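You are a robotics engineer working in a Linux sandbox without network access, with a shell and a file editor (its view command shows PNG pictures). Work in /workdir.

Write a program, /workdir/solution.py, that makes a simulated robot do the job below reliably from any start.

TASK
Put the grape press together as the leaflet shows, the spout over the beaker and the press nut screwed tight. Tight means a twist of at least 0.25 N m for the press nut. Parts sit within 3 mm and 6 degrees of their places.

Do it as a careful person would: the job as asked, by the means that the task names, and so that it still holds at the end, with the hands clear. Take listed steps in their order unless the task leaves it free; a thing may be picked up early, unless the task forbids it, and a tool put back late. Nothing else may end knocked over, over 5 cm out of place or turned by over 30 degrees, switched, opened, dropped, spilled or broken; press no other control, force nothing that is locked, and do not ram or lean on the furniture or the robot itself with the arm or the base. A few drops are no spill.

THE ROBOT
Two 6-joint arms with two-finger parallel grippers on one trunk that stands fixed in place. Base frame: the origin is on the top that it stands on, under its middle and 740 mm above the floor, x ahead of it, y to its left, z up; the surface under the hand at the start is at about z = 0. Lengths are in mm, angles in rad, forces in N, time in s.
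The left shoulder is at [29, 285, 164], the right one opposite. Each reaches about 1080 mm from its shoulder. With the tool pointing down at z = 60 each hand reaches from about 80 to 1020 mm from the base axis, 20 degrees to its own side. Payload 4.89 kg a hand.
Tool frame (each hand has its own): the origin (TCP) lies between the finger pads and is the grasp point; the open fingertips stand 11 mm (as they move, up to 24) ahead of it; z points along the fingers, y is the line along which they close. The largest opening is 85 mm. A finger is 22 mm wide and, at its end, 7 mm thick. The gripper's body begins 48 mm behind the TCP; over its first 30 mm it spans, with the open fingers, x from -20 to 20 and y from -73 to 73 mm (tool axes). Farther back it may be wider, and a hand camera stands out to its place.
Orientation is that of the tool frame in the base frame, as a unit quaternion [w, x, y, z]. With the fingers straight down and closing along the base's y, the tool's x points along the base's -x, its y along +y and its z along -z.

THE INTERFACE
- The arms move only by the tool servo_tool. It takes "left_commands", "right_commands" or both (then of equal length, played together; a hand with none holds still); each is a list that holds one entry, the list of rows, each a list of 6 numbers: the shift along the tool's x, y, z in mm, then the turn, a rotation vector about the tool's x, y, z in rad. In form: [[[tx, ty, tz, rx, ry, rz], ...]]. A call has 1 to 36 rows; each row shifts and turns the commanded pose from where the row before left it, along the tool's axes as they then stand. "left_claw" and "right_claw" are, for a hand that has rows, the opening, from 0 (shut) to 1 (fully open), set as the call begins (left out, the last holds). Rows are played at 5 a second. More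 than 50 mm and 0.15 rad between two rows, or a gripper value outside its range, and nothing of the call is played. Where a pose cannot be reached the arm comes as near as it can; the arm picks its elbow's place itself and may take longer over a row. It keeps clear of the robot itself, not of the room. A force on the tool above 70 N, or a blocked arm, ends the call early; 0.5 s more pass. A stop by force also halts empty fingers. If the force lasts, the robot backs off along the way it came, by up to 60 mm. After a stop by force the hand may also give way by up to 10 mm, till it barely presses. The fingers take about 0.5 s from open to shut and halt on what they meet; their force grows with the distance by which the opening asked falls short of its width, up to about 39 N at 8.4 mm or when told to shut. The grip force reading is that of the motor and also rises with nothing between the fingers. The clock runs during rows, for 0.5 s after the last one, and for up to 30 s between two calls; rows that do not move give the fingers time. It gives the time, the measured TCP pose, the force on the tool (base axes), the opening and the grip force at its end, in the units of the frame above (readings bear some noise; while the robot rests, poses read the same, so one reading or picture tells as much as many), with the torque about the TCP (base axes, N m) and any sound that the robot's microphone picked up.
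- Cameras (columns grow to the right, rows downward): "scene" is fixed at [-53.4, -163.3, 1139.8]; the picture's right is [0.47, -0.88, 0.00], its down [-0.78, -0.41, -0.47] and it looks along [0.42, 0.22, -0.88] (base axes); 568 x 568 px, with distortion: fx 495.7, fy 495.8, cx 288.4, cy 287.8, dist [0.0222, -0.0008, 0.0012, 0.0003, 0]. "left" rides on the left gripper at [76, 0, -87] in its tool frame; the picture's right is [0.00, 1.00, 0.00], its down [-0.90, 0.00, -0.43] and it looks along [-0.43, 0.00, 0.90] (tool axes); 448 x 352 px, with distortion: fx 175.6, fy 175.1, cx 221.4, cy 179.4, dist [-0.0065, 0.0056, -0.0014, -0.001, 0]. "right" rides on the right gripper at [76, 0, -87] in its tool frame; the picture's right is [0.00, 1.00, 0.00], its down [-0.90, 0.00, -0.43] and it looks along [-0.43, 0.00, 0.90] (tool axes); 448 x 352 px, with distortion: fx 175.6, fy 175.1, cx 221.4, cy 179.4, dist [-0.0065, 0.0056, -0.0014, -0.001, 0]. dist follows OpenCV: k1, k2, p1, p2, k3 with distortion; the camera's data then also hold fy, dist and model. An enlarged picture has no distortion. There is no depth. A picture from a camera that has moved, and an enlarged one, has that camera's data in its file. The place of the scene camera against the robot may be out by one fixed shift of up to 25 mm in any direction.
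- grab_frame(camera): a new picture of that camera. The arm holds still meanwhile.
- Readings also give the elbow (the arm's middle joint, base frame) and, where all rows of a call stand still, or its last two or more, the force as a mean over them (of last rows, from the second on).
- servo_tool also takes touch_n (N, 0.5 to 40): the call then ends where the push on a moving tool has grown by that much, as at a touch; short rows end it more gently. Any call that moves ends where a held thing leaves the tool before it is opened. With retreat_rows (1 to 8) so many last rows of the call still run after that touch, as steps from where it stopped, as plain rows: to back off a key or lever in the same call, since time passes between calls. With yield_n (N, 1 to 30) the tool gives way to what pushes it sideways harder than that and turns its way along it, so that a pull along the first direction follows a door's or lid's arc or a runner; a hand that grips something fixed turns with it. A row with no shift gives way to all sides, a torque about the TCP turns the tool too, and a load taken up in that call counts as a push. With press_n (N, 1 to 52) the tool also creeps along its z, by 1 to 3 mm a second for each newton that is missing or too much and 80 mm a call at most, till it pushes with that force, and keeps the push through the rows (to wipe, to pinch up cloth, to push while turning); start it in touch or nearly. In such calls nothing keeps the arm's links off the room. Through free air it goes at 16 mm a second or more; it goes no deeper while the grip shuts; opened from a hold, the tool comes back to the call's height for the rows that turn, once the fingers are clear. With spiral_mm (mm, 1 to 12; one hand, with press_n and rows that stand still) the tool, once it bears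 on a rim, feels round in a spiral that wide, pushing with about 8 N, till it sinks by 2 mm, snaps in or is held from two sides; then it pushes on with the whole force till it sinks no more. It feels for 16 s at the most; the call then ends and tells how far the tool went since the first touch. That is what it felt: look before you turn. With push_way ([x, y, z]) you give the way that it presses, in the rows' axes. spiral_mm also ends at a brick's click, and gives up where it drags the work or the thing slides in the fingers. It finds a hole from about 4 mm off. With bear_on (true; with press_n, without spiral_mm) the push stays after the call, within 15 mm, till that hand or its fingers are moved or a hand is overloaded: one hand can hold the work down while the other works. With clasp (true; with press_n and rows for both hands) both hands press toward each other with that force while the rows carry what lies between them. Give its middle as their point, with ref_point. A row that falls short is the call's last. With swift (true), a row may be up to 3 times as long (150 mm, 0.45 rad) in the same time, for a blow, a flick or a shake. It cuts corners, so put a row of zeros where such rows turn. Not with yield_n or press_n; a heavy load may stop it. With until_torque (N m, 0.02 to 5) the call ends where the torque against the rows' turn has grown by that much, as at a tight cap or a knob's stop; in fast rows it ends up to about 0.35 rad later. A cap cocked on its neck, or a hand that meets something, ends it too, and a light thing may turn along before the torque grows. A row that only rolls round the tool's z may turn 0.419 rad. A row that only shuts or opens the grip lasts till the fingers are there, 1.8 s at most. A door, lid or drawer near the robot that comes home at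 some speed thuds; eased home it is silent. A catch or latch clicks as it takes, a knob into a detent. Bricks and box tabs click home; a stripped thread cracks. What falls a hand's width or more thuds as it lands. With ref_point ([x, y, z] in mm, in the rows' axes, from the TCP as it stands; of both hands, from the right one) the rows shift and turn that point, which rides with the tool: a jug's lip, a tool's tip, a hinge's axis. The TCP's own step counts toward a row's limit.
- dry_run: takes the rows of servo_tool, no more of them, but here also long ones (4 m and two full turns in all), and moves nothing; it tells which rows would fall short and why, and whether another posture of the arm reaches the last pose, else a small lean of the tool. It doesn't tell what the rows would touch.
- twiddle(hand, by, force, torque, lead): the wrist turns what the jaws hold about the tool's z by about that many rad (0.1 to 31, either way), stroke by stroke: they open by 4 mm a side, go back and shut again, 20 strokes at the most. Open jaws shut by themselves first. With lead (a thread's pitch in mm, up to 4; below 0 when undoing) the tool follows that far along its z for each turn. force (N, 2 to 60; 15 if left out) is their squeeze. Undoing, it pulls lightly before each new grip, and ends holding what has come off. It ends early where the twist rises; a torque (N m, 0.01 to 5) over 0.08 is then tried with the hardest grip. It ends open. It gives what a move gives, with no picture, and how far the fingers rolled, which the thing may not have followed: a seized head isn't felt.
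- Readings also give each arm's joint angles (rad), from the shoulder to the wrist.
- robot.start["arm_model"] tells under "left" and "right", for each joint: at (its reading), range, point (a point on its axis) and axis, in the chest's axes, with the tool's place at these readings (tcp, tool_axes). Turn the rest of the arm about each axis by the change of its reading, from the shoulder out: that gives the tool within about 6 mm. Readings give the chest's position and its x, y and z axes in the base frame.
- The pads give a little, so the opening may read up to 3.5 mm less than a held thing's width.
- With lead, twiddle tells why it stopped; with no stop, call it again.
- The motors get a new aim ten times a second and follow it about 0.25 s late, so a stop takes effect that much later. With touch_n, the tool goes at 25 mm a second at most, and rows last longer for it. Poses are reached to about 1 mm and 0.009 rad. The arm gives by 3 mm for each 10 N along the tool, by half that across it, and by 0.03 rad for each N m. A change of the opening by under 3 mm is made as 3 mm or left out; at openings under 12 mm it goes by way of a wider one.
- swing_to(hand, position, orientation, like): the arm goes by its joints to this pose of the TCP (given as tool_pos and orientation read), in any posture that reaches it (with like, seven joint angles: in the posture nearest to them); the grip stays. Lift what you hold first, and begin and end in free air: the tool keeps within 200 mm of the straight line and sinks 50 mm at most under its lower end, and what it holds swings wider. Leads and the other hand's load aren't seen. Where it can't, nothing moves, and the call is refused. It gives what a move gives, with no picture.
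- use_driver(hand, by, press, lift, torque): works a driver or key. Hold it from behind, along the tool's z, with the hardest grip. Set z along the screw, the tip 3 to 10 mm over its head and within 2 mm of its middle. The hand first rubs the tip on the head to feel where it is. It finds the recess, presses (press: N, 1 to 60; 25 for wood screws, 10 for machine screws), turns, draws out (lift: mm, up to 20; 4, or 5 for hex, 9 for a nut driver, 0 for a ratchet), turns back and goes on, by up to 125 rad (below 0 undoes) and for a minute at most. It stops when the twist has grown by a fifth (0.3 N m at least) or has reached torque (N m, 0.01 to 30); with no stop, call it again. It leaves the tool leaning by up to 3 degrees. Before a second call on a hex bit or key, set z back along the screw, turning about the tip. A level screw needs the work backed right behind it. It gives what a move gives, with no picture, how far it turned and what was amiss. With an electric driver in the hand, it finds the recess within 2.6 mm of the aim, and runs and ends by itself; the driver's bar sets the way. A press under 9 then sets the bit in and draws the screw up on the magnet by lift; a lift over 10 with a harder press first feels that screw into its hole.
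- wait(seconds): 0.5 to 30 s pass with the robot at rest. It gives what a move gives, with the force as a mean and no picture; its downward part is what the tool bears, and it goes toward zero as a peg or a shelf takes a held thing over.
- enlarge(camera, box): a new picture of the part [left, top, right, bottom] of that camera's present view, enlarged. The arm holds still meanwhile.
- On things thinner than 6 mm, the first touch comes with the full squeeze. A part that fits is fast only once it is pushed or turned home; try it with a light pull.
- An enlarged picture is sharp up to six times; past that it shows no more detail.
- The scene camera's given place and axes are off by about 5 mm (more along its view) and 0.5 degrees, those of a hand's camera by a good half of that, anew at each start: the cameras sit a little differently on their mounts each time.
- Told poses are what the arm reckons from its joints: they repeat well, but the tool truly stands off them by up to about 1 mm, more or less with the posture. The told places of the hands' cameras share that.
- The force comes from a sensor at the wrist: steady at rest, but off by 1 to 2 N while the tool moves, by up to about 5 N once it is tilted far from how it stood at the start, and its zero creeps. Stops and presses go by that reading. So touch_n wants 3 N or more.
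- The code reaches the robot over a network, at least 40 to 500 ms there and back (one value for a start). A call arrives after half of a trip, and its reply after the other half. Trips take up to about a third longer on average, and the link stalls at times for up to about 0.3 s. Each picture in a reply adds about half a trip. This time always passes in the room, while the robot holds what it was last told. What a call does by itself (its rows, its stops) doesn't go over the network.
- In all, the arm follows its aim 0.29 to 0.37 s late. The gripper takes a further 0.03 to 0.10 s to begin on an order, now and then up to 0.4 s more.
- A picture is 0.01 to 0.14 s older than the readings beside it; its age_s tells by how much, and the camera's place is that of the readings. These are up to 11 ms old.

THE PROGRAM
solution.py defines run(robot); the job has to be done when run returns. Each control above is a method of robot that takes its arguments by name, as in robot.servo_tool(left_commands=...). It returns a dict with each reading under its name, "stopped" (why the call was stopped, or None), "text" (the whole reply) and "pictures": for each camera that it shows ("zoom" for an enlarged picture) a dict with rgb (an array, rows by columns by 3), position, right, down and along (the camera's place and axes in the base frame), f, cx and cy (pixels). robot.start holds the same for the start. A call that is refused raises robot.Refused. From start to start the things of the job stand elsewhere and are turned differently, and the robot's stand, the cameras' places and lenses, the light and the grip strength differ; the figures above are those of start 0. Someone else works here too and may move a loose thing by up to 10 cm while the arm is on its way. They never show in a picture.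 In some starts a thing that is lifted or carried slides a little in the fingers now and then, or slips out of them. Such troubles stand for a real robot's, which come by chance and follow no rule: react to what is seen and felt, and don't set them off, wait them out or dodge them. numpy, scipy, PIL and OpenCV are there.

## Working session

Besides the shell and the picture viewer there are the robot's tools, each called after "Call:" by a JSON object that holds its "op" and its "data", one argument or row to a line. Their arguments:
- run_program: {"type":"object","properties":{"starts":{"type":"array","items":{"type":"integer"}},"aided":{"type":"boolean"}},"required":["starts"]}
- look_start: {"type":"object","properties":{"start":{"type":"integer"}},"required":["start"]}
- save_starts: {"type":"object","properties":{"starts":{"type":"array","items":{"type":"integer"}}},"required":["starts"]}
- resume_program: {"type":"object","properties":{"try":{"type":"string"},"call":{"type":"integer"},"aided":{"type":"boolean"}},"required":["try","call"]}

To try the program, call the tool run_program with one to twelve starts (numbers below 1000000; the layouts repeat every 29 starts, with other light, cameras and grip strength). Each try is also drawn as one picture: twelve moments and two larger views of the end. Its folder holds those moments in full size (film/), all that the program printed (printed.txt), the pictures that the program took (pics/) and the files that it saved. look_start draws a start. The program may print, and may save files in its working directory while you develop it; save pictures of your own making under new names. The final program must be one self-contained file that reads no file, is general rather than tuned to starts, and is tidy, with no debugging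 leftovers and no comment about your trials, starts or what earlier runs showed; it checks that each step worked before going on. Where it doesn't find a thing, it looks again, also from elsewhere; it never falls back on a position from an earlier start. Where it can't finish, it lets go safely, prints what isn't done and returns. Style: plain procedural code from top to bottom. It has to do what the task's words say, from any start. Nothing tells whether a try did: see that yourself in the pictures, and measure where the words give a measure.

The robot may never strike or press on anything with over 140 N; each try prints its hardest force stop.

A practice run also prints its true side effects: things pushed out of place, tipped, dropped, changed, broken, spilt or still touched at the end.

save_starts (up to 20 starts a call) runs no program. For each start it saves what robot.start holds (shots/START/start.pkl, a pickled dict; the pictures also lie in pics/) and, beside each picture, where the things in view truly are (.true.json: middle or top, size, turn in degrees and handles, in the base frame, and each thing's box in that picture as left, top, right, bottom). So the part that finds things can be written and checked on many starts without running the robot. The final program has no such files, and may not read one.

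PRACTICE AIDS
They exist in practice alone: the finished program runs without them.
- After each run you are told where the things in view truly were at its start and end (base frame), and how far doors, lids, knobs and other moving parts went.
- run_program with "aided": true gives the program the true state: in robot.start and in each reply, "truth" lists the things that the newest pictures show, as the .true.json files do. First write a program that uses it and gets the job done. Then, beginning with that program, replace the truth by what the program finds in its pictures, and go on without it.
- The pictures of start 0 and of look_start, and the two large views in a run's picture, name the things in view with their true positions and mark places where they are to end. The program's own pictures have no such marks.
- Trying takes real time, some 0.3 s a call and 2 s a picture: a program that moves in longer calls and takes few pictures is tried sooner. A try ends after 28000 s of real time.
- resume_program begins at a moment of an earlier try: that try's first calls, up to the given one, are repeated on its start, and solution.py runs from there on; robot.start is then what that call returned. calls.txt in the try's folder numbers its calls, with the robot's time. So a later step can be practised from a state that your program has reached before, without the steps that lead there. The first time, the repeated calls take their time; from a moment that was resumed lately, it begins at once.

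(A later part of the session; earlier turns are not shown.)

```bash
cd /workdir && cat src/b_motion.py
```

```text
# ---------------------------------------------------------------- the arms

def tool_pose(hand):
    w, x, y, z = STATE["reply"][hand + "_orientation"]
    pose = shift(*STATE["reply"][hand + "_tool_pos"])
    pose[:3, :3] = Rotation.from_quat([x, y, z, w]).as_matrix()
    return pose


def opening_of(hand):
    return float(STATE["reply"][hand + "_gripper_width"])


def force_on(hand):
    return np.array(STATE["reply"][hand + "_wrist_force"], float)


def other_hand(hand):
    return "right" if hand == "left" else "left"


def side_of(hand):
    return 1.0 if hand == "left" else -1.0


def wrist_of(hand, place, pointing):
    """The middle of the wrist, the axis of its second joint, the end of the forearm and the arm's heading."""
    middle = place - WRIST_LENGTH * pointing
    offset = (middle - STATE["shoulder"][hand])[:2]
    heading = np.arctan2(offset[1], offset[0]) + side_of(hand) * np.arcsin(min(1.0, WRIST_OFFSET / length(offset)))
    across = np.array([-np.sin(heading), np.cos(heading), 0.0])
    axis = unit(np.cross(pointing, across))
    return middle, axis, middle - WRIST_STEP * axis + side_of(hand) * WRIST_OFFSET * across, heading


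def roll_of(hand, pose):
    """The angle of the last joint at this pose of the tool."""
    axis = wrist_of(hand, place_of(pose), pose[:3, 2])[1]
    return float(np.arctan2(-pose[:3, 0] @ np.cross(pose[:3, 2], axis), -pose[:3, 0] @ axis))


def tool_at(hand, place, pointing=(0.0, 0.0, -1.0), roll=0.0):
    pose, z = shift(*place), unit(pointing)
    axis = wrist_of(hand, place_of(pose), z)[1]
    x = -np.cos(roll) * axis - np.sin(roll) * np.cross(z, axis)
    pose[:3, :3] = np.stack([x, np.cross(z, x), z], 1)
    return pose


def leftmost(hand, pose):
    """The largest y that the arm takes up at this pose of the tool, with a little to spare."""
    middle, _, forearm, heading = wrist_of(hand, place_of(pose), pose[:3, 2])
    span = forearm - STATE["shoulder"][hand]
    out = span[:2] @ [np.cos(heading), np.sin(heading)]
    reach = np.clip(np.hypot(out, span[2]), 50, UPPER_ARM + FOREARM - 1)
    lean = np.arctan2(out, span[2]) - np.arccos((UPPER_ARM ** 2 + reach ** 2 - FOREARM ** 2) / (2 * UPPER_ARM * reach))
    elbow = STATE["shoulder"][hand][1] + UPPER_ARM * np.sin(lean) * np.sin(heading)
    return max(pose[1, 3] + 85, moved(pose, CAMERA_PLACE)[1] + 40, middle[1] + 75, forearm[1] + 75, elbow + 58)


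def strain(hand, pose):
    """0 where the arm is at ease; up to MOST_STRAIN near its ends, folded up against itself or near the wall."""
    _, _, forearm, heading = wrist_of(hand, place_of(pose), pose[:3, 2])
    span = forearm - STATE["shoulder"][hand]
    out = span[:2] @ [np.cos(heading), np.sin(heading)]
    return max(0.0, (230 - length(span)) / 60, (length(span) - 760) / 45, (110 - out) / 70,
               (abs(roll_of(hand, pose)) - 2.5) / 0.35, MOST_STRAIN + (leftmost(hand, pose) - STATE["wall"]) / 50)


def blend(hand, start, end, count):
    """So many poses in even steps after start up to end, the last joint keeping within its range."""
    first, last = (np.r_[place_of(pose), pose[:3, 2], roll_of(hand, pose)] for pose in (start, end))
    return [tool_at(hand, each[:3], each[3:6], each[6]) for each in np.linspace(first, last, count + 1)[1:]]


def rows_through(hand, poses, step, swing=0.13):
    """Rows that lead from where the tool is through these poses."""
    rows, here = [], tool_pose(hand)
    for there in poses:
        count = 1 + int(max(apart(here, there) / step, abs(roll_of(hand, there) - roll_of(hand, here)) / swing))
        while True:
            path = [here, *blend(hand, here, there, count)]
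            steps = [inverse(before) @ after for before, after in zip(path, path[1:])]
            if max(length(turn_of(each)) for each in steps) <= 1.1 * swing or count > 200:
                break
            count += 1 + count // 8
        rows += [[float(value) for value in (*place_of(each), *turn_of(each))] for each in steps]
        here = there
    return rows


def play(hand, rows, opening=None, **options):
    """Plays rows; tells why they were stopped, or None."""
    if opening is not None:
        options[hand + "_claw"] = float(np.clip(opening / FULL_OPENING, 0, 1))
    for first in range(0, len(rows), 36):
        STATE["reply"] = STATE["robot"].servo_tool(**{hand + "_commands": [rows[first:first + 36]]}, **options)
        if STATE["reply"]["stopped"]:
            break
    return STATE["reply"]["stopped"]


def go(hand, *poses, step=40.0, opening=None):
    """Moves through free air. Where the arm falls short, it goes back the way it came."""
    way = [tool_pose(hand), *poses]
    stopped = play(hand, rows_through(hand, poses, step) + [STILL], opening)
    if stopped:
        raise RuntimeError(f"the {hand} hand was {stopped}")
    corners = np.array([place_of(pose) for pose in way])
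    away = np.linalg.norm(corners - place_of(tool_pose(hand)), axis=1)
    if away[-1] > 8:
        stretch = np.argmin(away[:-1] + away[1:] - np.linalg.norm(np.diff(corners, axis=0), axis=1))
        play(hand, rows_through(hand, way[stretch::-1], step))
        raise RuntimeError(f"the {hand} hand cannot reach that far")


def settle(hand, pose):
    """Moves to a pose close by, and corrects what is left over."""
    for _ in range(3):
        if apart(tool_pose(hand), pose) < 0.6 and angle_between(tool_pose(hand), pose) < 0.006:
            break
        go(hand, pose, step=15.0)


def feel(hand, pose, step, force):
    """Moves slowly toward a pose; tells whether something was touched on the way."""
    return play(hand, rows_through(hand, [pose], step), touch_n=force) is not None


def set_opening(hand, opening):
    play(hand, [STILL], opening)


def in_reach(hand, poses):
    """Whether the tool can go through these poses with the arm clear of the wall."""
    way = [tool_pose(hand), *poses]
    between = [pose for start, end in zip(way, poses) for pose in blend(hand, start, end, 1 + int(apart(start, end) / 50))]
    if max(leftmost(hand, pose) for pose in between) > max(STATE["wall"], leftmost(hand, way[0])) + 3:
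        return False
    for step in (50.0, 80.0, 130.0, 200.0, 400.0):
        rows = rows_through(hand, poses, step, step / 400)
        if len(rows) <= 36:
            break
    try:
        reply = STATE["robot"].dry_run(**{hand + "_commands": [rows]})
    except STATE["robot"].Refused:
        return False
    return "short" not in reply["text"]


# ---------------------------------------------------------------- keeping clear

def box_points(low, high, spacing):
    """Points that cover the surface of a box."""
    spans = [np.linspace(a, b, 1 + int(np.ceil((b - a) / spacing))) for a, b in zip(low, high)]
    points = np.stack(np.meshgrid(*spans), -1).reshape(-1, 3)
    return points[((points == low) | (points == high)).any(1)]


def revolved(outline, spacing):
    """Points that cover the surface of a round thing."""
    rings = [ring for a, b in zip(outline, outline[1:]) for ring in np.linspace(a, b, 2 + int(length(np.subtract(a, b)) / spacing))]
    return np.vstack([circle(radius, height, 1 + int(2 * np.pi * radius / spacing))[0] for radius, height in rings])


BODIES = {name: np.vstack([box_points(*box, MAP_CELL) for box in BOXES.get(name, [])]
                          + ([revolved(OUTLINES[name], MAP_CELL)] if name in OUTLINES else []))
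          for name in {**OUTLINES, **BOXES}}
BODIES["collar"] = revolved([(0, COLLAR_TOP), (COLLAR_RADIUS, COLLAR_TOP)], MAP_CELL)
WRIST_BALL = revolved([(0, -60), (42, -42), (60, 0)], 12.0)
GRIPPER_BODY = np.vstack([box_points((-20, -68, -80), (20, 68, -48), 10), box_points((-55, -17, -118), (-30, 17, -80), 10),
                          box_points((62, -24, -115), (97, 24, -82), 10), revolved([(40, -100), (40, -160)], 12.0)])


def fingertip(opening):
    """How far the fingertips stand ahead of the TCP."""
    return float(np.interp(opening, [0, 26, 38, 51, 68, 85], [24, 24, 23, 21, 17, 11]))


def finger_points(opening):
    half, tip = opening / 2, fingertip(opening)
    finger = np.vstack([box_points((-11, half, -20), (11, half + 13, tip - 6), 5),
                        box_points((-11, half, tip), (11, half + 7, tip), 4),
                        box_points((-19, half, -45), (19, min(73, half + 33), -22), 8)])
    return np.vstack([finger, finger * [1, -1, 1]])


def hand_points(hand, pose, held):
    """Points that fill the wrist, the gripper and what it holds (fingers, load) at a pose of the tool."""
    middle, axis, forearm, _ = wrist_of(hand, place_of(pose), pose[:3, 2])
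    wrist = [WRIST_BALL + centre for centre in (middle, middle - WRIST_STEP * axis, forearm)]
    return np.vstack([*wrist, moved(pose, GRIPPER_BODY) - [0, 0, 6], moved(pose, held)])


def fitted_parts(stand):
    """The stand at this pose and what is on it already, as (name, pose)."""
    return [("stand", stand)] + [(name, stand @ seat) for name, seat in STATE["fitted"]]


def middle_of(name, pose):
    return moved(pose, (0, 0, SIZES[name][1] / 2))


def same_thing(thing, other):
    """Whether two things, each as (name, pose), are sightings of one part."""
    limit = 12 if "stave" in (thing[0], other[0]) else 45 if thing[0] == other[0] else 28
    return length(middle_of(*thing) - middle_of(*other)) < limit


def loose_things(without=None):
    """The parts that lie about, the rack and the feet of the arms, as (name, pose), but for one such part."""
    things = [(name, shift(z=6) @ pose) for _, name, pose in STATE["loose"]]
    things += [("stave", pose) for pose in STATE["staves"] + STATE["strays"]]
    things = [thing for thing in things if without is None or not same_thing(thing, without)]
    things += [("collar", shift(*shoulder[:2])) for shoulder in STATE["shoulder"].values()]
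    return things + ([] if STATE["rack"] is None else [("bars", STATE["rack"])])


def cells(points):
    return tuple(np.clip((points[:, :2] - MAP_CORNER) / MAP_CELL, 0, np.subtract(MAP_SIZE, 1)).astype(int).T)


def height_map(things):
    heights = np.full(MAP_SIZE, -100.0, np.float32)
    for name, pose in things:
        points = moved(pose, BODIES[name])
        np.maximum.at(heights, cells(points), points[:, 2].astype(np.float32))
    return heights


def widened(heights, margin):
    size = 1 + 2 * int(margin / MAP_CELL)
    return cv2.dilate(heights, cv2.getStructuringElement(cv2.MORPH_ELLIPSE, (size, size)))


def margin_maps(heights, ground):
    """For each of MARGINS, the heights that the hand should stay above, with the cost of not doing so."""
    return [(np.maximum(widened(heights, beside) + above, ground + above if above <= 2 else -100), cost)
            for beside, above, cost in MARGINS]


def route(hand, start, end, load=None):
    """Poses that lead over the things on the table; load is a held part's name and its pose in the tool frame."""
    known = hand in STATE["stand"]
    heights = height_map(fitted_parts(STATE["stand"][hand]) + loose_things() if known else [])
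    heights = np.maximum(widened(heights, 30), 80 if known else 280)
    held = np.vstack([finger_points(FULL_OPENING), *([moved(load[1], BODIES[load[0]][::7])] if load else [])])
    swing = abs(roll_of(hand, end) - roll_of(hand, start)) + length(end[:3, 2] - start[:3, 2])
    poses = [start, *blend(hand, start, end, 1 + int(max(length((end - start)[:2, 3]) / 20, 8 * swing)))]
    levels, depth = [], max(WORK_DEPTH, start[0, 3] + 20) if load else WORK_DEPTH
    for pose in poses:
        points = hand_points(hand, pose, held)
        tops = np.maximum(heights[cells(points)], UNKNOWN_TOP * (points[:, 0] > depth))
        sag = 0.15 * np.linalg.norm(points[:, :2] - pose[:2, 3], axis=1)
        levels.append(pose[2, 3] + (tops + 20 + sag - points[:, 2]).max())
    levels[0], levels[-1] = max(levels[0], start[2, 3]), max(levels[-1], end[2, 3])
    hull = []
    for index, level in enumerate(levels):
        while len(hull) > 1 and levels[hull[-1]] <= np.interp(hull[-1], [hull[-2], index], [levels[hull[-2]], level]) + 1:
            hull.pop()
        hull.append(index)
    return [shift(z=levels[index] - poses[index][2, 3]) @ poses[index] for index in hull] + [end]


def travel(hand, end, opening=None):
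    """Goes up, across and down, with a halt before and after the way across."""
    poses = route(hand, tool_pose(hand), end, STATE["load"])
    for leg in (poses[:1], poses[1:-1], poses[-1:]):
        if len(leg) > 1 or apart(leg[0], tool_pose(hand)) > 4 or angle_between(leg[0], tool_pose(hand)) > 0.015:
            go(hand, *leg, opening=opening)


def park(hand):
    place = (PARK[0], side_of(hand) * PARK[1], PARK[2])
    if apart(tool_pose(hand), shift(*place)) > 10:
        travel(hand, tool_at(hand, place), opening=FULL_OPENING)
```

```bash
cd /workdir && cat src/c_vision.py
```

```text
# ---------------------------------------------------------------- pictures

def camera_pose(hand, tool):
    mount = STATE["mount"][hand]
    pose = tool @ shift(*(CAMERA_PLACE + mount[:3])) @ turn(*mount[3:])
    pose[:3, :3] = pose[:3, :3] @ CAMERA_AXES
    return pose


def project(view, points):
    seen = moved(inverse(camera_pose(view["hand"], view["tool"])), points)
    return view["centre"] + view["f"] * seen[..., :2] / np.maximum(seen[..., 2:], 1.0)


def depth_in(view, points):
    return moved(inverse(camera_pose(view["hand"], view["tool"])), points)[..., 2]


def sample(image, pixels):
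    flat = pixels.reshape(-1, pixels.shape[-2], 2).astype(np.float32)
    values = cv2.remap(image, flat, None, cv2.INTER_LINEAR, borderMode=cv2.BORDER_CONSTANT)
    return values.reshape(*pixels.shape[:-1], -1)


def edge_ways(image):
    """The normal of the edge at each pixel, as a vector at twice its angle, and the grain of the image."""
    across = cv2.Sobel(image, cv2.CV_32F, 1, 0) / 8
    down = cv2.Sobel(image, cv2.CV_32F, 0, 1) / 8
    xx, yy, xy = (across * across).sum(2), (down * down).sum(2), (across * down).sum(2)
    grain = max(0.5, float(np.sqrt(np.percentile(xx + yy, 35))))
    floor = (1.5 * grain + 0.012 * image.mean(2)) ** 2 * 2
    return np.dstack([xx - yy, 2 * xy]) / (xx + yy + floor)[..., None], grain


def make_view(hand, picture, tool, opening):
    """A picture with what is needed to match edges in it."""
    image = cv2.GaussianBlur(picture["rgb"].astype(np.float32), (0, 0), 1.0)
    ways, grain = edge_ways(image)
    return {"hand": hand, "tool": tool, "opening": opening, "image": image, "ways": ways, "grain": grain,
            "f": picture["f"], "centre": np.array([picture["cx"], picture["cy"]])}


# ---------------------------------------------------------------- shapes

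def rectangle(x, y, height):
    """The sides of a level rectangle with these half lengths, as pairs of corners."""
    corners = [(x, y, height), (-x, y, height), (-x, -y, height), (x, -y, height)]
    return list(zip(corners, corners[1:] + corners[:1]))


def stave_lines(foot):
    """The edges of a stave from this height up, as pairs of corners."""
    x, y, z = STAVE_SIZE * [0.5, 0.5, 1]
    lines = rectangle(x, y, z - CHAMFER) + rectangle(x - CHAMFER, y - CHAMFER, z) + rectangle(x, y, foot)
    return lines + [(corner, (*corner[:2], z - CHAMFER)) for corner, _ in rectangle(x, y, foot)]


def make_shape(name):
    """Edge points with their directions, and the solids that can hide them."""
    edges, boxes, walls, tubes, section = [], [], [], [], None
    if name in OUTLINES:
        outline = OUTLINES[name]
        edges = [circle(r, z, int(np.clip(1.6 * r, 24, 90))) for r, z in outline if r > 0]
        section = np.zeros((4 * 240, 4 * 90), np.uint8)
        cv2.fillPoly(section, [np.round(4 * np.array(outline)).astype(np.int32)], 1)
        section = cv2.erode(section, np.ones((3, 3), np.uint8))
        walls = [(ra, za, zb) for (ra, za), (rb, zb) in zip(outline, outline[1:]) if ra == rb and 8 < zb - za < 100]
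    if name == "pan":
        edges = [(p[p[:, 0] < 73], t[p[:, 0] < 73]) for p, t in edges]
        edges += [segment((80, y, 23.5), (105, y, 23.5), 2.0) for y in (-12, -9, 9, 12)]
        ends = [segment((r, y, 19.5), (r + 2.5, y, 19.5)) for r in (44.4, 57.5) for y in (-8, 8)]
        edges += [(moved(turn(z=angle), p), moved(turn(z=angle), t)) for angle in SOCKET_ANGLES for p, t in ends]
    if name == "nut":
        tubes = [(*segment((17 * way, 0, 15.6), (44 * way, 0, 15.6), 2.0), 5.0) for way in (-1, 1)]
    if name == "beaker":
        edges = [edges[0], edges[-1]]
        tubes = [(*circle(24.8, 44.7, 60), 1.7)]
    if name == "stand":
        edges += [segment(np.add(a, BOARD_MIDDLE), np.add(b, BOARD_MIDDLE), 6.0) for a, b in rectangle(135.25, 95, 0)]
        points, ways = circle(27.1, BOARD_TOP, 40)
        edges.append((points + [RECESS_X, 0, 0], ways))
    stave = [(np.array([0, 0, 50.0]), STAVE_SIZE / 2 - inset) for inset in ((0.2, 0.2, 1.7), (1.7, 1.7, 0.2))]
    bar_top = RACK_TOP - MAT_TOP
    if name == "stave":
        edges = [segment(a, b, 3.0 if a[2] != b[2] else 1.5 if a[1] == b[1] else 0.6) for a, b in stave_lines(CHAMFER)]
        boxes = stave
    if name in ("bars", "rack"):
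        edges = [segment((-135, y, bar_top), (135, y, bar_top), 8.0) for y in (-39, -16, 16, 39)]
        boxes = [(np.array([0, y, 0]), np.array([133.7, 11.3, bar_top - 0.3])) for y in (-27.5, 27.5)]
    if name == "bars":
        slots = [np.add(side, [x, y, 0]) for x, y in RACK_PLACES for side in rectangle(13.5, 5, bar_top)]
        edges += [segment(*side) for side in slots]
        edges += [segment((x, y - 11, bar_top), (x, y + 11, bar_top)) for x in (-134, 134) for y in (-27.5, 27.5)]
    if name == "rack":
        for x, y in RACK_PLACES:
            edges += [segment(np.add(a, [x, y, 0]), np.add(b, [x, y, 0]), 4.0 if a[2] > 50 else 14.0)
                      for a, b in stave_lines(bar_top) if a[2] < STAVE_SIZE[2]]
            boxes.append((stave[0][0] + [x, y, 0], stave[0][1]))
    return {"points": np.vstack([e[0] for e in edges]), "ways": np.vstack([e[1] for e in edges]),
            "boxes": boxes, "walls": walls, "tubes": tubes, "section": section}


SHAPES = {name: make_shape(name) for name in [*OUTLINES, "stave", "bars", "rack"]}


def inside(name, points):
    shape = SHAPES[name]
    found = np.zeros(points.shape[:-1], bool)
    if shape["section"] is not None:
        rows, columns = shape["section"].shape
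        column = np.minimum(np.round(4 * np.hypot(points[..., 0], points[..., 1])), columns - 1).astype(int)
        row = np.clip(np.round(4 * points[..., 2]), -1, rows - 1).astype(int)
        found |= shape["section"][row, column] > 0
    for middle, half in shape["boxes"]:
        found |= (np.abs(points - middle) < half).all(-1)
    return found


def inside_gripper(points, opening):
    x, y, z = np.abs(points[..., 0]), np.abs(points[..., 1]) - opening / 2, points[..., 2] - fingertip(opening)
    pads = (x < 12) & (y > -0.3) & (y < 14) & (z < 1) & (z > -45)
    links = (x < 20) & (y > np.minimum(3, z + 52)) & (y < 60) & (z < -33)
    return pads | links


def seen_edges(name, pose, view, others=()):
    """Those edge points of a thing that the camera can see, in the thing's frame."""
    shape = SHAPES[name]
    eye = moved(inverse(pose), place_of(camera_pose(view["hand"], view["tool"])))
    edges = [(shape["points"], shape["ways"])]
    for radius, low, high in shape["walls"]:
        if length(eye[:2]) > 1.3 * radius:
            for side in (-1, 1):
                angle = np.arctan2(eye[1], eye[0]) + side * np.arccos(radius / length(eye[:2]))
                x, y = radius * np.cos(angle), radius * np.sin(angle)
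                edges.append(segment((x, y, low), (x, y, high), 2.5))
    for points, ways, radius in shape["tubes"]:
        aside = np.cross(eye - points, ways)
        edges += [(points + side * aside / np.linalg.norm(aside, axis=1, keepdims=True), ways) for side in (-radius, radius)]
    points, ways = np.vstack([e[0] for e in edges]), np.vstack([e[1] for e in edges])
    pixels = project(view, moved(pose, points))
    rows, columns = view["image"].shape[:2]
    keep = (pixels > 3).all(1) & (pixels[:, 0] < columns - 4) & (pixels[:, 1] < rows - 4)
    points, ways = points[keep], ways[keep]
    sight = eye - points
    far = np.linalg.norm(sight, axis=1, keepdims=True)
    steps = np.minimum(np.r_[0.7:20:1.0, 20:170:2.5], far)
    rays = points[:, None] + steps[..., None] * (sight / far)[:, None]
    hidden = inside(name, rays).any(1)
    for other, where in others:
        if apart(where, pose) < 330:
            hidden |= inside(other, moved(inverse(where) @ pose, rays[:, 2:])).any(1)
    near_hand = eye - np.minimum(np.r_[40:150:3.0], far)[..., None] * (sight / far)[:, None]
    hidden |= inside_gripper(moved(inverse(view["tool"]) @ pose, near_hand), view["opening"]).any(1)
    return points[~hidden], ways[~hidden]


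def edge_pixels(view, pose, points, ways):
    """Where edge points fall in the picture, and the edges' normals there."""
    pixels = project(view, moved(pose, points))
    along = project(view, moved(pose, points + 0.2 * ways)) - pixels
    along /= np.maximum(np.linalg.norm(along, axis=1, keepdims=True), 1e-9)
    return pixels, np.stack([along[:, 1], -along[:, 0]], 1)


# ---------------------------------------------------------------- fitting

def nearest_edges(view, pixels, normals, reach):
    """The offset of the likeliest picture edge along each normal, and whether there is one."""
    steps = np.arange(-reach - 1.0, reach + 1.01, 0.5)
    along = np.stack([-normals[:, 1], normals[:, 0]], 1)
    lines = pixels[:, None] + steps[:, None] * normals[:, None]
    rows, columns = view["image"].shape[:2]
    profile = sum(sample(view["image"], np.clip(lines + side * along[:, None], 0, [columns - 1, rows - 1]))
                  for side in (-2.0, 0.0, 2.0)) / 3
    slope = np.linalg.norm(profile[:, 2:] - profile[:, :-2], axis=2)
    steps = steps[2:-2]
    before, here, after = slope[:, :-2], slope[:, 1:-1], slope[:, 2:]
    peaks = (here >= before) & (here >= after) & (here > 1.8 * view["grain"])
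    best = np.argmax(peaks * np.sqrt(here) * np.exp(-(steps / reach) ** 2), 1)
    pick = np.arange(len(best)), best
    bend = np.minimum(before[pick] - 2 * here[pick] + after[pick], -1e-6)
    return steps[best] + np.clip(0.25 * (before[pick] - after[pick]) / bend, -0.5, 0.5), peaks[pick]


def support(name, pose, view, others=()):
    """How well the thing's edges lie on edges of the picture: about 0 (not at all) to 1."""
    points, ways = seen_edges(name, pose, view, others)
    if len(points) < 15:
        return 0.0
    pixels, normals = edge_pixels(view, pose, points, ways)
    offsets, found = nearest_edges(view, pixels, normals, 3)
    doubled = np.stack([normals[:, 0] ** 2 - normals[:, 1] ** 2, 2 * normals[:, 0] * normals[:, 1]], 1)
    agree = (sample(view["ways"], pixels[None])[0] * doubled).sum(1)
    return float(np.mean(found * np.exp(-(offsets / 2.0) ** 2) * np.clip(2 * agree, 0, 1)))


def refine(name, pose, views, loose, reaches=(8, 5, 3, 3), others=(), calibrate=False):
    """Draws a pose onto the pictures' edges. loose tells how far each of its six freedoms may go.

    With calibrate, the camera's place on its mount is solved for as well.
    """
    first, hand = pose, views[0]["hand"]
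    pivot = (0, 0, STAVE_SIZE[2] if name == "stave" else 0)
    stiffness = 1 / np.r_[loose, [6, 6, 6, 0.01, 0.01, 0.01] if calibrate else [1e-6] * 6] ** 2
    for reach in reaches:
        matches = []
        for view in views:
            points, ways = seen_edges(name, pose, view, others)
            if len(points) >= 10:
                pixels, normals = edge_pixels(view, pose, points, ways)
                offsets, found = nearest_edges(view, pixels, normals, reach)
                matches.append((view, points[found], normals[found], (pixels + offsets[:, None] * normals)[found]))
        for _ in range(4 if matches else 0):
            slopes, misses = [], []
            for view, points, normals, targets in matches:
                camera, world = camera_pose(hand, view["tool"]), moved(pose, points)
                seen = moved(inverse(camera), world)
                pull = np.c_[normals, -(normals * seen[:, :2]).sum(1) / seen[:, 2]] @ camera[:3, :3].T
                pull *= view["f"] / seen[:, 2:]
                axes = view["tool"][:3, :3]
                slopes.append(np.c_[pull, np.cross(world - moved(pose, pivot), pull),
                                    -pull @ axes, -np.cross(world - place_of(camera), pull) @ axes])
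                misses.append(((project(view, world) - targets) * normals).sum(1))
            slopes, misses = np.vstack(slopes), np.concatenate(misses)
            weights = 0.3 / (1 + (misses / (0.3 * reach)) ** 2)
            drift = np.r_[moved(pose, pivot) - moved(first, pivot), turn_of(pose @ inverse(first)),
                          STATE["mount"][hand] * calibrate]
            step = -np.linalg.solve(slopes.T @ (slopes * weights[:, None]) + np.diag(stiffness),
                                    slopes.T @ (weights * misses) + stiffness * drift)
            pose = shift(*step[:3]) @ turned_about(pose, moved(pose, pivot), step[3:6])
            if calibrate:
                STATE["mount"][hand] = STATE["mount"][hand] + step[6:]
    return pose


def slide_to_fit(name, guesses, view, reach, others=()):
    """Slides each guessed pose across the picture by up to reach; gives (score, pose), the best first."""
    eye = camera_pose(view["hand"], view["tool"])
    ways_map = cv2.GaussianBlur(view["ways"], (0, 0), 2.0)
    results = []
    for pose in guesses:
        points, ways = seen_edges(name, pose, view, others)
        if len(points) < 15:
            continue
        points, ways = points[::1 + len(points) // 200], ways[::1 + len(points) // 200]
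        pixels, normals = edge_pixels(view, pose, points, ways)
        middle = moved(pose, points.mean(0))
        scale = view["f"] / max(moved(inverse(eye), middle)[2], 1.0)
        span = np.arange(-round(reach * scale / 3), round(reach * scale / 3) + 1) * 3.0
        slides = np.stack(np.meshgrid(span, span), -1).reshape(-1, 2)
        doubled = np.stack([normals[:, 0] ** 2 - normals[:, 1] ** 2, 2 * normals[:, 0] * normals[:, 1]], 1)
        scores = (sample(ways_map, pixels + slides[:, None]) * doubled).sum(2).mean(1)
        best = int(np.argmax(scores))
        step, sight = eye[:3, :2] @ slides[best] / scale, middle - place_of(eye)
        if abs(sight[2]) > 0.5 * length(sight):
            step -= sight * step[2] / sight[2]
        results.append((float(scores[best]), shift(*step) @ pose))
    return sorted(results, key=lambda result: -result[0])


def best_fit(name, guesses, views, reach, loose, others=(), keep=5):
    """The pose that fits all views best, from many guesses, with its worst support in any view."""
    def rated(pose):
        supports = [support(name, pose, view, others) for view in views]
        return np.mean(supports), min(supports), pose

    fits = []
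    for _, pose in slide_to_fit(name, guesses, views[0], reach, others)[:keep]:
        pose = refine(name, pose, views[:1], loose, (10, 6, 4), others)
        fits.append(rated(refine(name, pose, views, loose, (8, 5, 3, 3) if views[1:] else (3, 3), others)))
    if not fits:
        return guesses[0], 0.0
    # Rims and chamfers show as close pairs of lines, so the neighbours of the best fit are tried too.
    pose = max(fits, key=lambda fit: fit[0])[2]
    for x, y in ((2, 0), (-2, 0), (0, 2), (0, -2)):
        if loose[0 if x else 1] >= 1:
            fits.append(rated(refine(name, shift(x, y) @ pose, views, loose, (4, 3, 3), others)))
    _, worst, pose = max(fits, key=lambda fit: fit[0])
    return pose, worst


# ---------------------------------------------------------------- finding by colour

def colour_features(view):
    """The picture in the terms of COLOURS."""
    logs = np.log(view["image"] + 4)
    features = np.dstack([logs[..., 0] - logs[..., 1], logs[..., 2] - logs[..., 1], logs[..., 1]])
    features[..., :2] -= STATE["cast"][view["hand"]]
    ground = np.zeros(features.shape[:2], bool)
    for colour in ("mat", "table", "oak"):
        ground |= np.abs(features[..., :2] - COLOURS[colour][0][:2]).max(2) < 0.08
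    features[..., 2] -= np.median(features[..., 2][ground] if ground.mean() > 0.05 else features[..., 2])
    return features


def note_colour_cast(view):
    """Takes a camera's colour cast from a picture that shows a mat."""
    features = colour_features(view)
    blueness = features[..., 1] - features[..., 0]
    mat = features[blueness > np.percentile(blueness, 98) - 0.15]
    STATE["cast"][view["hand"]] = STATE["cast"][view["hand"]] + np.median(mat[:, :2], 0) - COLOURS["mat"][0][:2]


def likeness(features, colour):
    middle, spread = COLOURS[colour]
    return np.exp(-0.5 * (((features - middle) / spread) ** 2).sum(-1)).astype(np.float32)


def plan_grid(view, cell=2.0):
    """The x and y of a square grid on the table under the camera."""
    x, y, z = place_of(camera_pose(view["hand"], view["tool"]))
    span = np.arange(-0.85 * z, 0.85 * z, cell)
    return np.stack(np.meshgrid(x + span, y + span, indexing="ij"), -1)


def plan_of(view, image, grid, height):
    """An image of the view laid out on the grid at this height, with the gripper blanked."""
    pixels = project(view, np.dstack([grid, np.full(grid.shape[:2], float(height))]))
    ahead = pixels[..., 1:] < view["centre"][1] + 0.14 * view["f"]
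    return np.squeeze(sample(image, pixels) * ahead)


def mean_over(plan, mask):
    """At each cell of a plan, the mean of the plan under a mask that is centred there."""
    return cv2.filter2D(plan.astype(np.float32), -1, mask / mask.sum(), borderType=cv2.BORDER_CONSTANT)


def peaks_of(score, grid, count):
    """The indices of the best cells that lie well apart."""
    score, peaks = score.copy(), []
    for _ in range(count):
        peaks.append(np.unravel_index(np.argmax(score), score.shape))
        score[np.linalg.norm(grid - grid[peaks[-1]], axis=2) < 40] = 0
    return peaks


def all_but(view, bodies):
    """A mask of the picture that is 0 over these convex bodies, each given by points."""
    mask = np.ones(view["image"].shape[:2], np.float32)
    for points in bodies:
        cv2.fillConvexPoly(mask, cv2.convexHull(np.clip(project(view, points), -9999, 9999).astype(np.int32)), 0.0)
    return mask


def spots(name, view, bodies, count):
    """The likeliest places of a thing in a picture from above, as (score, pose); over 1 is a plain sighting."""
    plain, height, rings = LOOKS[name]
    features, grid = colour_features(view), plan_grid(view)
    score = plan_of(view, all_but(view, bodies), grid, height) / plain
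    for colour, inner, outer, level in rings:
        radii = 2.0 * np.hypot(*np.mgrid[-outer // 2:outer // 2 + 1, -outer // 2:outer // 2 + 1])
        plan = plan_of(view, likeness(features, colour.split()[-1]), grid, level)
        share = np.clip(mean_over(plan, (radii >= inner) & (radii <= outer)), 0, 1)
        score *= (1 - share) ** 2 if colour.startswith("not") else share
    return [(float(score[peak]), shift(*grid[peak], height)) for peak in peaks_of(score, grid, count)]


def red_way(view, pose, angles, points):
    """The one of these turns of a pose about its axis that puts the points on the most red."""
    red = likeness(colour_features(view), "red")
    poses = [pose @ turn(z=angle) for angle in angles]
    return max(poses, key=lambda each: sample(red, project(view, moved(each, points))[None]).mean())


def rack_guesses(view, bodies):
    """Poses of the rack near the long strip of oak that a picture from above shows."""
    grid = plan_grid(view, 5.0)
    plan = plan_of(view, likeness(colour_features(view), "oak") * all_but(view, bodies), grid, 55.0)
    x, y = 5.0 * np.mgrid[-36:37, -36:37]
    best = []
    for angle in np.radians(np.arange(0, 180, 5)):
        along, across = np.abs(x * np.cos(angle) + y * np.sin(angle)), np.abs(y * np.cos(angle) - x * np.sin(angle))
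        strip = (along < 140) & (across < 42)
        border = (along < 165) & (across < 85) & ((along > 145) | (across > 60))
        score = mean_over(plan, strip) - 2 * mean_over(plan, border)
        best.append((score.max(), angle, grid[np.unravel_index(np.argmax(score), score.shape)]))
    _, angle, place = max(best, key=lambda each: each[0])
    return [shift(*place, MAT_TOP) @ turn(z=angle + twist) for twist in np.radians(np.arange(-8, 9, 2))]


# ---------------------------------------------------------------- finding a stave in any pose

def add_clues(view, things):
    """Adds to a view, for each pixel: the way of its edge, whether it is oak, and how far off the known things are."""
    points = np.vstack([moved(pose, BODIES[name]) for name, pose in things])
    depth = np.full(view["image"].shape[:2], 2000.0, np.float32)
    pixels = np.round(project(view, points)).astype(int)
    within = (pixels >= 0).all(1) & (pixels < depth.shape[::-1]).all(1)
    np.minimum.at(depth, tuple(pixels[within].T[::-1]), depth_in(view, points[within]).astype(np.float32))
    depth = cv2.erode(depth, np.ones((3 + 2 * int(view["f"] / 400),) * 2, np.uint8))
    oak = (likeness(colour_features(view), "oak") > 0.03).astype(np.float32)
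    known = np.zeros_like(view["ways"])
    for name, pose in things:
        if name in SHAPES:
            pixels, normals = edge_pixels(view, pose, *seen_edges(name, pose, view))
            for pixel, (x, y) in zip(pixels, normals):
                ends = np.round(pixel + np.outer([-1, 1], [-y, x]) * view["f"] / 90).astype(int).tolist()
                cv2.line(known, *ends, (x * x - y * y, 2 * x * y), 4)
    unknown = (known * view["ways"]).sum(2) < 0.85 * np.linalg.norm(view["ways"], axis=2)
    ways = view["ways"] * (unknown * cv2.dilate(oak, np.ones((7, 7), np.uint8)))[..., None]
    view["clues"] = np.dstack([cv2.GaussianBlur(ways, (0, 0), 1.0), oak, depth]).astype(np.float32)


def read_clues(view, starts, ends, count):
    """At so many points of each line: how well an edge agrees with it, the oak there, and whether it is in sight."""
    points = starts[:, None] + (ends - starts)[:, None] * ((np.arange(count) + 0.5) / count)[:, None]
    x, y = (project(view, ends) - project(view, starts)).T[..., None]
    clues = sample(view["clues"], project(view, points))
    in_sight = (depth_in(view, points) < clues[..., 3] - 3) & (points[..., 2] > -2)
    agree = (clues[..., 0] * (y * y - x * x) - clues[..., 1] * 2 * x * y) / (x * x + y * y + 1e-6)
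    return np.maximum(agree, 0), clues[..., 2], in_sight


def stave_scores(views, middles, axes):
    """How well staves with these middles and axes match the views: about 0 to 1."""
    def points(signs):
        return middles + axes @ (signs * STAVE_SIZE / 2)

    total = 0.0
    for view in views:
        eye = np.einsum("nij,ni->nj", axes, place_of(camera_pose(view["hand"], view["tool"])) - middles)
        found = expected = 0.0
        for along, count in ((np.array([0, 0, 1]), 8), (np.array([1, 0, 0]), 4)):
            for signs in itertools.product(*[(0,) if each else (-1, 1) for each in along]):
                starts, ends = points(signs - along), points(signs + along)
                agree, _, in_sight = read_clues(view, starts, ends, count)
                weight = np.sqrt(np.linalg.norm(project(view, ends) - project(view, starts), axis=1))
                weight *= np.choose((eye * signs > STAVE_SIZE / 2).sum(1), [0.0, 1.0, 0.4])
                found, expected = found + weight * (agree * in_sight).mean(1), expected + weight
        _, oak, in_sight = read_clues(view, points(np.array([0, 0, -1])), points(np.array([0, 0, 1])), 10)
        total += found / np.maximum(expected, 1) * np.where(in_sight, oak, 1).mean(1) ** 2
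    return total / len(views)


def stave_edges(views, chance):
    """Lines in space, as middles and directions, that lie on oak edges in all views and belong to nothing known."""
    middles, ways = [], []
    for view in views:
        camera, clues = camera_pose(view["hand"], view["tool"]), view["clues"]
        strength = np.hypot(clues[..., 0], clues[..., 1]).ravel().astype(float) ** 4 + 1e-12
        rows, columns = np.divmod(chance.choice(strength.size, 30000, p=strength / strength.sum()), clues.shape[1])
        angles = np.arctan2(clues[rows, columns, 1], clues[rows, columns, 0]) / 2
        rays = np.c_[(np.c_[columns, rows] - view["centre"]) / view["f"], np.ones(len(rows))] @ camera[:3, :3].T
        heights = 5 + 165 * chance.random(len(rows)) ** 2
        middles.append(place_of(camera) + rays * ((heights - camera[2, 3]) / np.minimum(rays[:, 2], -0.1))[:, None])
        way = np.c_[-np.sin(angles), np.cos(angles)] @ camera[:3, :2].T + rays * np.tan(chance.normal(0, 0.6, (len(rows), 1)))
        ways.append(way / np.linalg.norm(way, axis=1, keepdims=True))
    scores = []
    for middle, way in zip(middles, ways):
        readings = [read_clues(view, middle - 25 * way, middle + 25 * way, 6) for view in views]
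        scores.append(np.prod([(agree * in_sight).mean(1) + 0.05 for agree, _, in_sight in readings], 0))
    middles, ways = np.vstack(middles), np.vstack(ways)
    best = best_apart(np.concatenate(scores), middles, 6, 40)
    return middles[best], ways[best]


def best_apart(scores, places, each, groups):
    """The indices of the best scores: so many in each of so many small regions."""
    order, chosen = np.argsort(-scores), []
    for _ in range(groups):
        near = np.linalg.norm(places[order] - places[order[:1]], axis=1) < 20
        chosen += list(order[near][:each])
        order = order[~near]
    return chosen


def stray_staves(views, things):
    """The likeliest poses of a stave that is none of the known things, as (score, pose), from views that overlap."""
    chance = np.random.default_rng(len(STATE["tried"]))
    for view in views:
        add_clues(view, things)
    points, ways = (np.repeat(each, 100, 0) for each in stave_edges(views, chance))
    across = np.cross(ways, chance.normal(size=ways.shape))
    across /= np.linalg.norm(across, axis=1, keepdims=True)
    axes = np.stack([across, np.cross(ways, across), ways], 2)
    corners = np.c_[chance.choice([-1, 1], (len(ways), 2)), chance.uniform(-0.6, 0.6, len(ways))] * STAVE_SIZE / 2
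    middles = points - np.einsum("nij,nj->ni", axes, corners)
    for spread, groups in ((4.0, 20), (3.0, 12), (2.0, 8), (1.5, 6), (1.0, 5), (0.6, 5)):
        best = np.repeat(best_apart(stave_scores(views, middles, axes), middles, 8, groups), 60)
        steps = spread * chance.normal(size=(len(best), 6)) * (chance.random((len(best), 6)) < 0.5)
        middles = middles[best] + np.einsum("nij,nj->ni", axes[best], steps[:, :3] * [1, 1, 2])
        axes = axes[best] @ Rotation.from_rotvec(steps[:, 3:] * [0.025, 0.025, 0.1]).as_matrix()
    scores = stave_scores(views, middles, axes)
    poses = np.tile(np.eye(4), (len(middles), 1, 1))
    poses[:, :3, :3], poses[:, :3, 3] = axes, middles - axes[:, :, 2] * STAVE_SIZE[2] / 2
    return [(float(scores[best]), poses[best]) for best in best_apart(scores, middles, 1, 3)]
```

```bash
cd /workdir && cat src/d_look.py
```

```text
# ---------------------------------------------------------------- looking

def take_picture(hand, box):
    reply = STATE["robot"].enlarge(camera=hand, box=[int(round(edge)) for edge in box])
    return make_view(hand, reply["pictures"]["zoom"], tool_pose(hand), opening_of(hand))


def look(hand, point, radius):
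    """An enlarged picture of what lies within the radius of a point."""
    lens = STATE["lens"][hand]
    rows, columns = lens["rgb"].shape[:2]
    x, y, z = moved(inverse(camera_pose(hand, tool_pose(hand))), point)
    high = np.clip(lens["f"] * radius * length((x, y, z)) / z ** 2, rows / 12, rows / 2)
    wide = high * columns / rows
    column = np.clip(lens["cx"] + lens["f"] * x / z, wide, columns - wide)
    row = np.clip(lens["cy"] + lens["f"] * y / z, high, rows - high)
    return take_picture(hand, (column - wide, row - high, column + wide, row + high))


def overview(hand, x, y):
    """A wide picture of the table from high above this place."""
    park(other_hand(hand))
    travel(hand, shift(x, y, 400.0) @ DOWN, opening=FULL_OPENING)
    middle = STATE["lens"][hand]["cx"]
    return take_picture(hand, (middle - 130, 0, middle + 130, 204))


def behind_press(hand, point, sight):
    """Whether the press hides a point beside it along this line of sight."""
    offset = (point - place_of(STATE["stand"][hand]))[:2]
    aside = [length(offset + sight[:2] * max(0.0, height - point[2]) / sight[2]) for height in (0, 100, 180)]
    return aside[0] > 70 and (aside[1] < min(100, aside[0]) or aside[2] < 85)


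def look_down_on(hand, point, radius, earlier=(), slant=0.0):
    """Looks at a point from about this slant, and from well aside of the earlier views."""
    park(other_hand(hand))
    here, choices, point = tool_pose(hand), [], np.array(point, float)
    sights = [unit(place_of(camera_pose(view["hand"], view["tool"])) - point) for view in earlier]
    height, spread = max(VIEW_HEIGHT, point[2] + 90), max(0.42, 1.4 * slant)
    for dx, dy in np.mgrid[-200:201:40, -200:201:40].reshape(2, -1).T:
        for roll in {-2.3, -1.6, -0.8, 0.0, 0.8, 1.6, 2.3, round(roll_of(hand, here), 1)}:
            tool = tool_at(hand, (point[0] + dx, point[1] + dy, height), roll=roll)
            camera = camera_pose(hand, tool)
            x, y, z = moved(inverse(camera), point)
            framed = abs(x) < 0.6 * z and max(-0.75 * z, 1.1 * radius - z) < y < 0.05 * z - 0.5 * radius
            if framed and strain(hand, tool) < MOST_STRAIN:
                sight = unit(place_of(camera) - point)
                cost = abs(np.arccos(sight[2]) - slant) + 3 * strain(hand, tool) + abs(roll - roll_of(hand, here)) / 8
                cost += apart(tool, here) / 1500 + behind_press(hand, point, sight)
                choices.append((cost + sum(5 * max(0.0, spread - length(sight - old)) for old in sights), tool))
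    for _, tool in sorted(choices, key=lambda choice: choice[0])[:120:4]:
        if in_reach(hand, route(hand, here, tool)):
            travel(hand, tool, opening=FULL_OPENING)
            return look(hand, point, radius)
    raise RuntimeError("no viewpoint is in reach")


def look_around(hand, point, radius):
    """Views of a point from three sides."""
    views = []
    for _ in range(3):
        views.append(look_down_on(hand, point, radius, views, slant=0.35))
    return views


def press_bodies(hand, board=False):
    """The outlines of the press, of the beaker in its recess and maybe of the board, to be left out of a search."""
    names = [name for name, _ in STATE["fitted"]]
    bodies = [np.vstack([circle(85 if "pan" in names else 62, z, 12)[0] for z in (65, 100)] +
                        [circle(70 if "stave" in names else 25, 205, 12)[0]])]
    if "beaker" in names:
        bodies.append(np.vstack([circle(38, z, 12)[0] for z in (15, 100)]) + [RECESS_X + 8, 0, 0])
    if board:
        bodies.append([(x, y, BOARD_TOP) for x in (-185, 105) for y in (-105, 105)])
    return [moved(STATE["stand"][hand], body) for body in bodies]


def find_stand():
    """Finds the stand roughly, from above: by its colours or, with parts on it, near where it was."""
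    for x, y in ((350, 50), (450, 150), (330, 200), (450, -50)):
        view = overview("left", x, y)
        starts = [(shift(*pose[:2, 3]), 180, 12) for _, pose in spots("stand", view, [], 2)]
        for start, swing, reach in [(STATE["stand"]["left"], 42, 110)] if STATE["fitted"] else starts:
            guesses = [start @ turn(z=angle) for angle in np.radians(np.arange(-swing, swing, 6))]
            pose, score = best_fit("stand", guesses, [view], reach, (10, 10, 3, 0.002, 0.002, 0.1), keep=3)
            if support("stand", pose, view, fitted_parts(pose)[1:]) > (0.45 if STATE["fitted"] else 0.6):
                return shift(z=-pose[2, 3]) @ pose
    raise RuntimeError("the press stand was not found")


def calibrate(hand, pose):
    """Looks at the stand from many sides, and solves for its pose and for the camera's place on the hand."""
    park(other_hand(hand))
    x, y, _ = place_of(pose)
    STATE["stand"][hand], wide, close = pose, [], []
    if not STATE["fitted"]:
        STATE["mount"][hand] = np.zeros(6)
    for dy, roll in ((110, 0.0), (0, -2.1), (0, 0.0), (0, 2.1), (-110, 0.0)):
        tools = [tool_at(hand, (x + dx, y + dy * side_of(hand), 280.0), roll=roll) for dx in (0, 40, 80)]
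        tool = next((tool for tool in tools if in_reach(hand, [tool])), None)
        if tool is not None:
            travel(hand, tool, opening=FULL_OPENING)
            wide.append(look(hand, moved(pose, (0, 0, 100)), 135 if STATE["fitted"] else 95))
            if dy == 0:
                close.append(look(hand, moved(pose, (0, 0, 212)), 20))
    if len(close) < 2:
        raise RuntimeError("the stand is out of reach")
    loose = (10, 10, 0.3, 0.001, 0.001, 0.1)
    for views, reaches in ((wide, (24, 16, 10, 6, 4, 3)), (wide + close, (8, 5, 3, 3))):
        pose = refine("stand", pose, views, loose, reaches, fitted_parts(pose)[1:], calibrate=not STATE["fitted"])
    if np.mean([support("stand", pose, view, fitted_parts(pose)[1:]) for view in wide]) < 0.5:
        raise RuntimeError("the stand could not be measured")
    STATE["stand"][hand] = pose


def measure_stand():
    """Finds the stand and measures it with both hands."""
    for tries_left in (2, 1, 0):
        try:
            calibrate("left", find_stand())
            return calibrate("right", STATE["stand"]["left"])
        except RuntimeError:
            if not tries_left:
                raise


def stand_is_there(hand, load=()):
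    """Whether a new picture shows the stand where it was measured; load is what the hand holds."""
    stand = STATE["stand"][hand]
    view = look(hand, moved(stand, (-30, 0, 50)), 150)
    others = [*fitted_parts(stand)[1:], *load]
    pose, score = best_fit("stand", [stand], [view], 0, (5, 5, 0.3, 0.001, 0.001, 0.03), others)
    return score > 0.2 and apart(pose, stand) < 4


def find_wall():
    """The y of the table's left edge, where a wall may stand."""
    note_colour_cast(overview("left", 370, 330))
    rows, columns = STATE["lens"]["left"]["rgb"].shape[:2]
    view = take_picture("left", (columns / 2, 0, columns, rows / 2))
    grid = np.stack(np.mgrid[200:460:4.0, NEAREST_WALL - 40:800:4.0], -1)
    table = plan_of(view, likeness(colour_features(view), "table"), grid, 0.0).mean(0)
    beyond = (table < 0.4 * table.max()) & (np.arange(len(table)) > np.argmax(table))
    return max(NEAREST_WALL, grid[0, np.argmax(beyond), 1] - 5)


def note_loose_parts(hand, view):
    """Keeps the places of the parts that lie about in a view, to stay clear of them."""
    middle = place_of(camera_pose(hand, view["tool"]))[:2]
    seen = [part for part in STATE["loose"] if length(part[2][:2, 3] - middle) > 230]
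    left = [name for name, _ in STEPS[1 + len(STATE["fitted"]):] if name in LOOKS]
    for name in set(left):
        for score, pose in spots(name, view, press_bodies(hand, board=True), left.count(name)):
            pose, limbs = shift(*pose[:2, 3], MAT_TOP), {"pan": SPOUT, "nut": NUT_BAR}.get(name)
            if score > 1:
                seen.append((score, name, red_way(view, pose, np.arange(0, 6.3, 0.1), limbs) if limbs else pose))
    STATE["loose"] = []
    for score, name, pose in sorted(seen, key=lambda part: -part[0]):
        if name in left and all(apart(pose, part[2]) > 40 for part in STATE["loose"]):
            STATE["loose"].append((score, name, pose))
            left.remove(name)


def note_clear_spots(hand, view):
    """Keeps the places where a view shows bare mat, each with the radius that is clear."""
    grid = plan_grid(view)
    mat = plan_of(view, likeness(colour_features(view), "mat"), grid, MAT_TOP) > 0.05
    room = 2 * cv2.distanceTransform(mat.astype(np.uint8), cv2.DIST_L2, 3)
    seen = [(float(room[peak]), shift(*grid[peak], MAT_TOP)) for peak in peaks_of(room, grid, 6) if room[peak] > 35]
    STATE["clear"][hand] = seen or STATE["clear"][hand]


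def guesses_at(name, rough):
    """Poses in which a part may lie about a rough pose: upright, propped on an edge, or on its side."""
    tilts = {"pan": (), "nut": (), "washer": (0.25,), "hoop": (0.2,), "plate": (0.3, 2.1), "strainer": (0.3,),
             "block": (0.25, 0.5, 1.57), "beaker": (0.25, 0.5, 1.57)}[name]
    turns = [turn(z=np.radians(a)) for a in {"pan": range(0, 36, 6), "nut": range(0, 180, 8)}.get(name, (0,))]
    turns += [turn(z=np.radians(a)) @ turn(x=tilt) for tilt in tilts for a in range(0, 360, 30 if tilt < 1 else 15)]
    if name == "nut":
        turns += [each @ turn(x=side) for each in turns for side in (1.57, -1.57)]
    x, y, half = *rough[:2, 3], SIZES[name][1] / 2
    return [shift(x, y, foot + half) @ each @ shift(z=-half) for each in turns for foot in (MAT_TOP, 2.0, MAT_TOP + 11)]


def measure(hand, name, rough):
    """The pose of a part near a rough pose from two close views, and its support."""
    if rough[1, 3] * side_of(hand) < -100:
        hand = other_hand(hand)
    others, loose = [*fitted_parts(STATE["stand"][hand]), ("bars", STATE["rack"])], (10, 10, 5, 0.15, 0.15, 0.15)
    radius = max(SIZES[name][0], SIZES[name][1] / 2)
    views = [look_down_on(hand, place_of(rough), radius + 35)]
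    pose, score = best_fit(name, guesses_at(name, rough), views, 35, loose, others)
    if score < 0.3:
        return pose, score
    rough = shift(*middle_of(name, pose))
    views.append(look_down_on(hand, place_of(rough), radius + 22, views))
    pose, score = best_fit(name, [pose] + guesses_at(name, rough), views, 8, loose, others, keep=10)
    if name == "pan":
        pose, score = best_fit(name, [red_way(views[1], pose, SOCKET_ANGLES, SPOUT)], views, 0, loose, others)
    return pose, score


def survey_side(hand, x, y):
    """An overview of a hand's side of the table, with notes taken of what lies there."""
    view = overview(hand, x, side_of(hand) * y)
    note_loose_parts(hand, view)
    note_clear_spots(hand, view)
    return view


def sightings(name, hand):
    """Yields (hand, rough pose) for where a part may lie: on this hand's side of the table first, doubtful ones last."""
    doubtful = []
    for hand in (hand, other_hand(hand)):
        for x, y in ((370, 330), (520, 260), (370, 60), (400, 420)):
            for score, rough in spots(name, survey_side(hand, x, y), press_bodies(hand), 2):
                score *= 1.0 if rough[0, 3] < WORK_DEPTH + 70 else 0.5
                if score > 0.6:
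                    yield hand, rough
                else:
                    doubtful.append((score, hand, rough))
    for _, hand, rough in sorted(doubtful, key=lambda sighting: -sighting[0])[:8]:
        yield hand, rough


def find_part(name, hand):
    """The pose of a part that lies about."""
    fits = []
    for hand, rough in sightings(name, hand):
        try:
            fits.append(measure(hand, name, rough))
        except RuntimeError as trouble:
            print(f"{name}: {trouble}")
        if any(score > 0.55 for _, score in fits):
            break
    pose, score = max(fits, key=lambda fit: fit[1], default=(None, 0.0))
    if score < 0.4:
        raise RuntimeError(f"the {name} was not found")
    return pose


def find_rack():
    """Finds the rack, taking every slot to hold a stave. Gives the hand that saw it."""
    loose = (15, 15, 0.5, 0.002, 0.002, 0.1)
    for hand, (x, y) in itertools.product(HANDS[::-1], ((470, 230), (560, 330), (400, 130))):
        view = overview(hand, x, side_of(hand) * y)
        guesses = rack_guesses(view, press_bodies(hand, board=True)) + ([] if STATE["rack"] is None else [STATE["rack"]])
        fits = [best_fit(name, guesses, [view], 35, loose, keep=3) for name in ("rack", "bars")]
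        rack, score = max(fits, key=lambda fit: fit[1])
        if score > 0.45:
            STATE["rack"], STATE["staves"] = rack, [rack @ shift(*place) for place in RACK_PLACES]
            return hand
    raise RuntimeError("the rack of staves was not found")


def dark_slots(view):
    """For each slot of the rack, whether it shows as a dark hole."""
    def brightness(offsets):
        points = [[(x + offset, y, RACK_TOP - MAT_TOP) for offset in offsets] for x, y in RACK_PLACES]
        return sample(view["image"], project(view, moved(STATE["rack"], points)))[..., 0].mean(1)

    slots, bars = brightness((-9, -4, 0, 4, 9)), brightness((-18, 18))
    return (slots > 0) & (slots < 0.42 * np.median(bars))


def count_staves():
    """Looks anew which of the rack's slots hold a stave."""
    hand = find_rack()
    views = look_around(hand, moved(STATE["rack"], (0, 0, 60)), 160)
    empty = np.any([dark_slots(view) for view in views], 0)
    slots, STATE["staves"] = [slot for slot, dark in zip(STATE["staves"], empty) if not dark], []
    for slot in slots:
        others = [("bars", STATE["rack"])] + [("stave", other) for other in slots if other is not slot]
        pose = refine("stave", slot, views, (0.9, 0.9, 0.3, 0.01, 0.01, 0.005), (5, 4, 3), others)
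        if np.median([support("stave", pose, view, others) for view in views]) > 0.4:
            STATE["staves"].append(pose)


def stray_near(place):
    """The pose of a stave that lies or leans somewhere about this place, or None."""
    hand = "left" if place[1] > 150 else "right"
    things = fitted_parts(STATE["stand"][hand]) + loose_things()
    others = [thing for thing in things if thing[0] in ("stand", "pan", "stave", "bars")]
    for score, rough in stray_staves(look_around(hand, (*place, 50), 170), things):
        if score > 0.25:
            views = look_around(hand, middle_of("stave", rough), 80)
            score, pose = stray_staves(views, things)[0]
            pose = refine("stave", pose, views, (2, 2, 2, 0.03, 0.03, 0.03), (4, 3, 3), others)
            if score > 0.35 and np.median([support("stave", pose, view, others) for view in views]) > 0.5:
                return pose
    return None


def find_stray():
    """The pose of a stave that has got out of the rack. The search begins where it was last seen or held."""
    start = middle_of("stave", STATE["strays"].pop()) if STATE["strays"] else STATE["released"]
    survey_side("right", 370, 330)
    places = sorted(itertools.product((260, 450), range(-500, 401, 180)), key=lambda place: length(place - start[:2]))
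    for place in [start[:2], *places]:
        try:
            pose = stray_near(place)
        except RuntimeError as trouble:
            print(f"stave: {trouble}")
        else:
            if pose is not None:
                STATE["strays"].append(pose)
                return pose
    raise RuntimeError("a stave that is missing from the rack was not found")


def find_stave(attempt):
    """The pose of the next stave. After a trouble, one that has got out of the rack takes turns with the others."""
    if attempt or not STATE["staves"]:
        count_staves()
    missing = len(RACK_PLACES) - len(STATE["staves"]) - [name for name, _ in STATE["fitted"]].count("stave")
    if missing <= 0:
        STATE["strays"] = []
    elif attempt % 2 or not STATE["staves"]:
        return find_stray()
    return STATE["staves"][attempt // 3 % len(STATE["staves"])]
```

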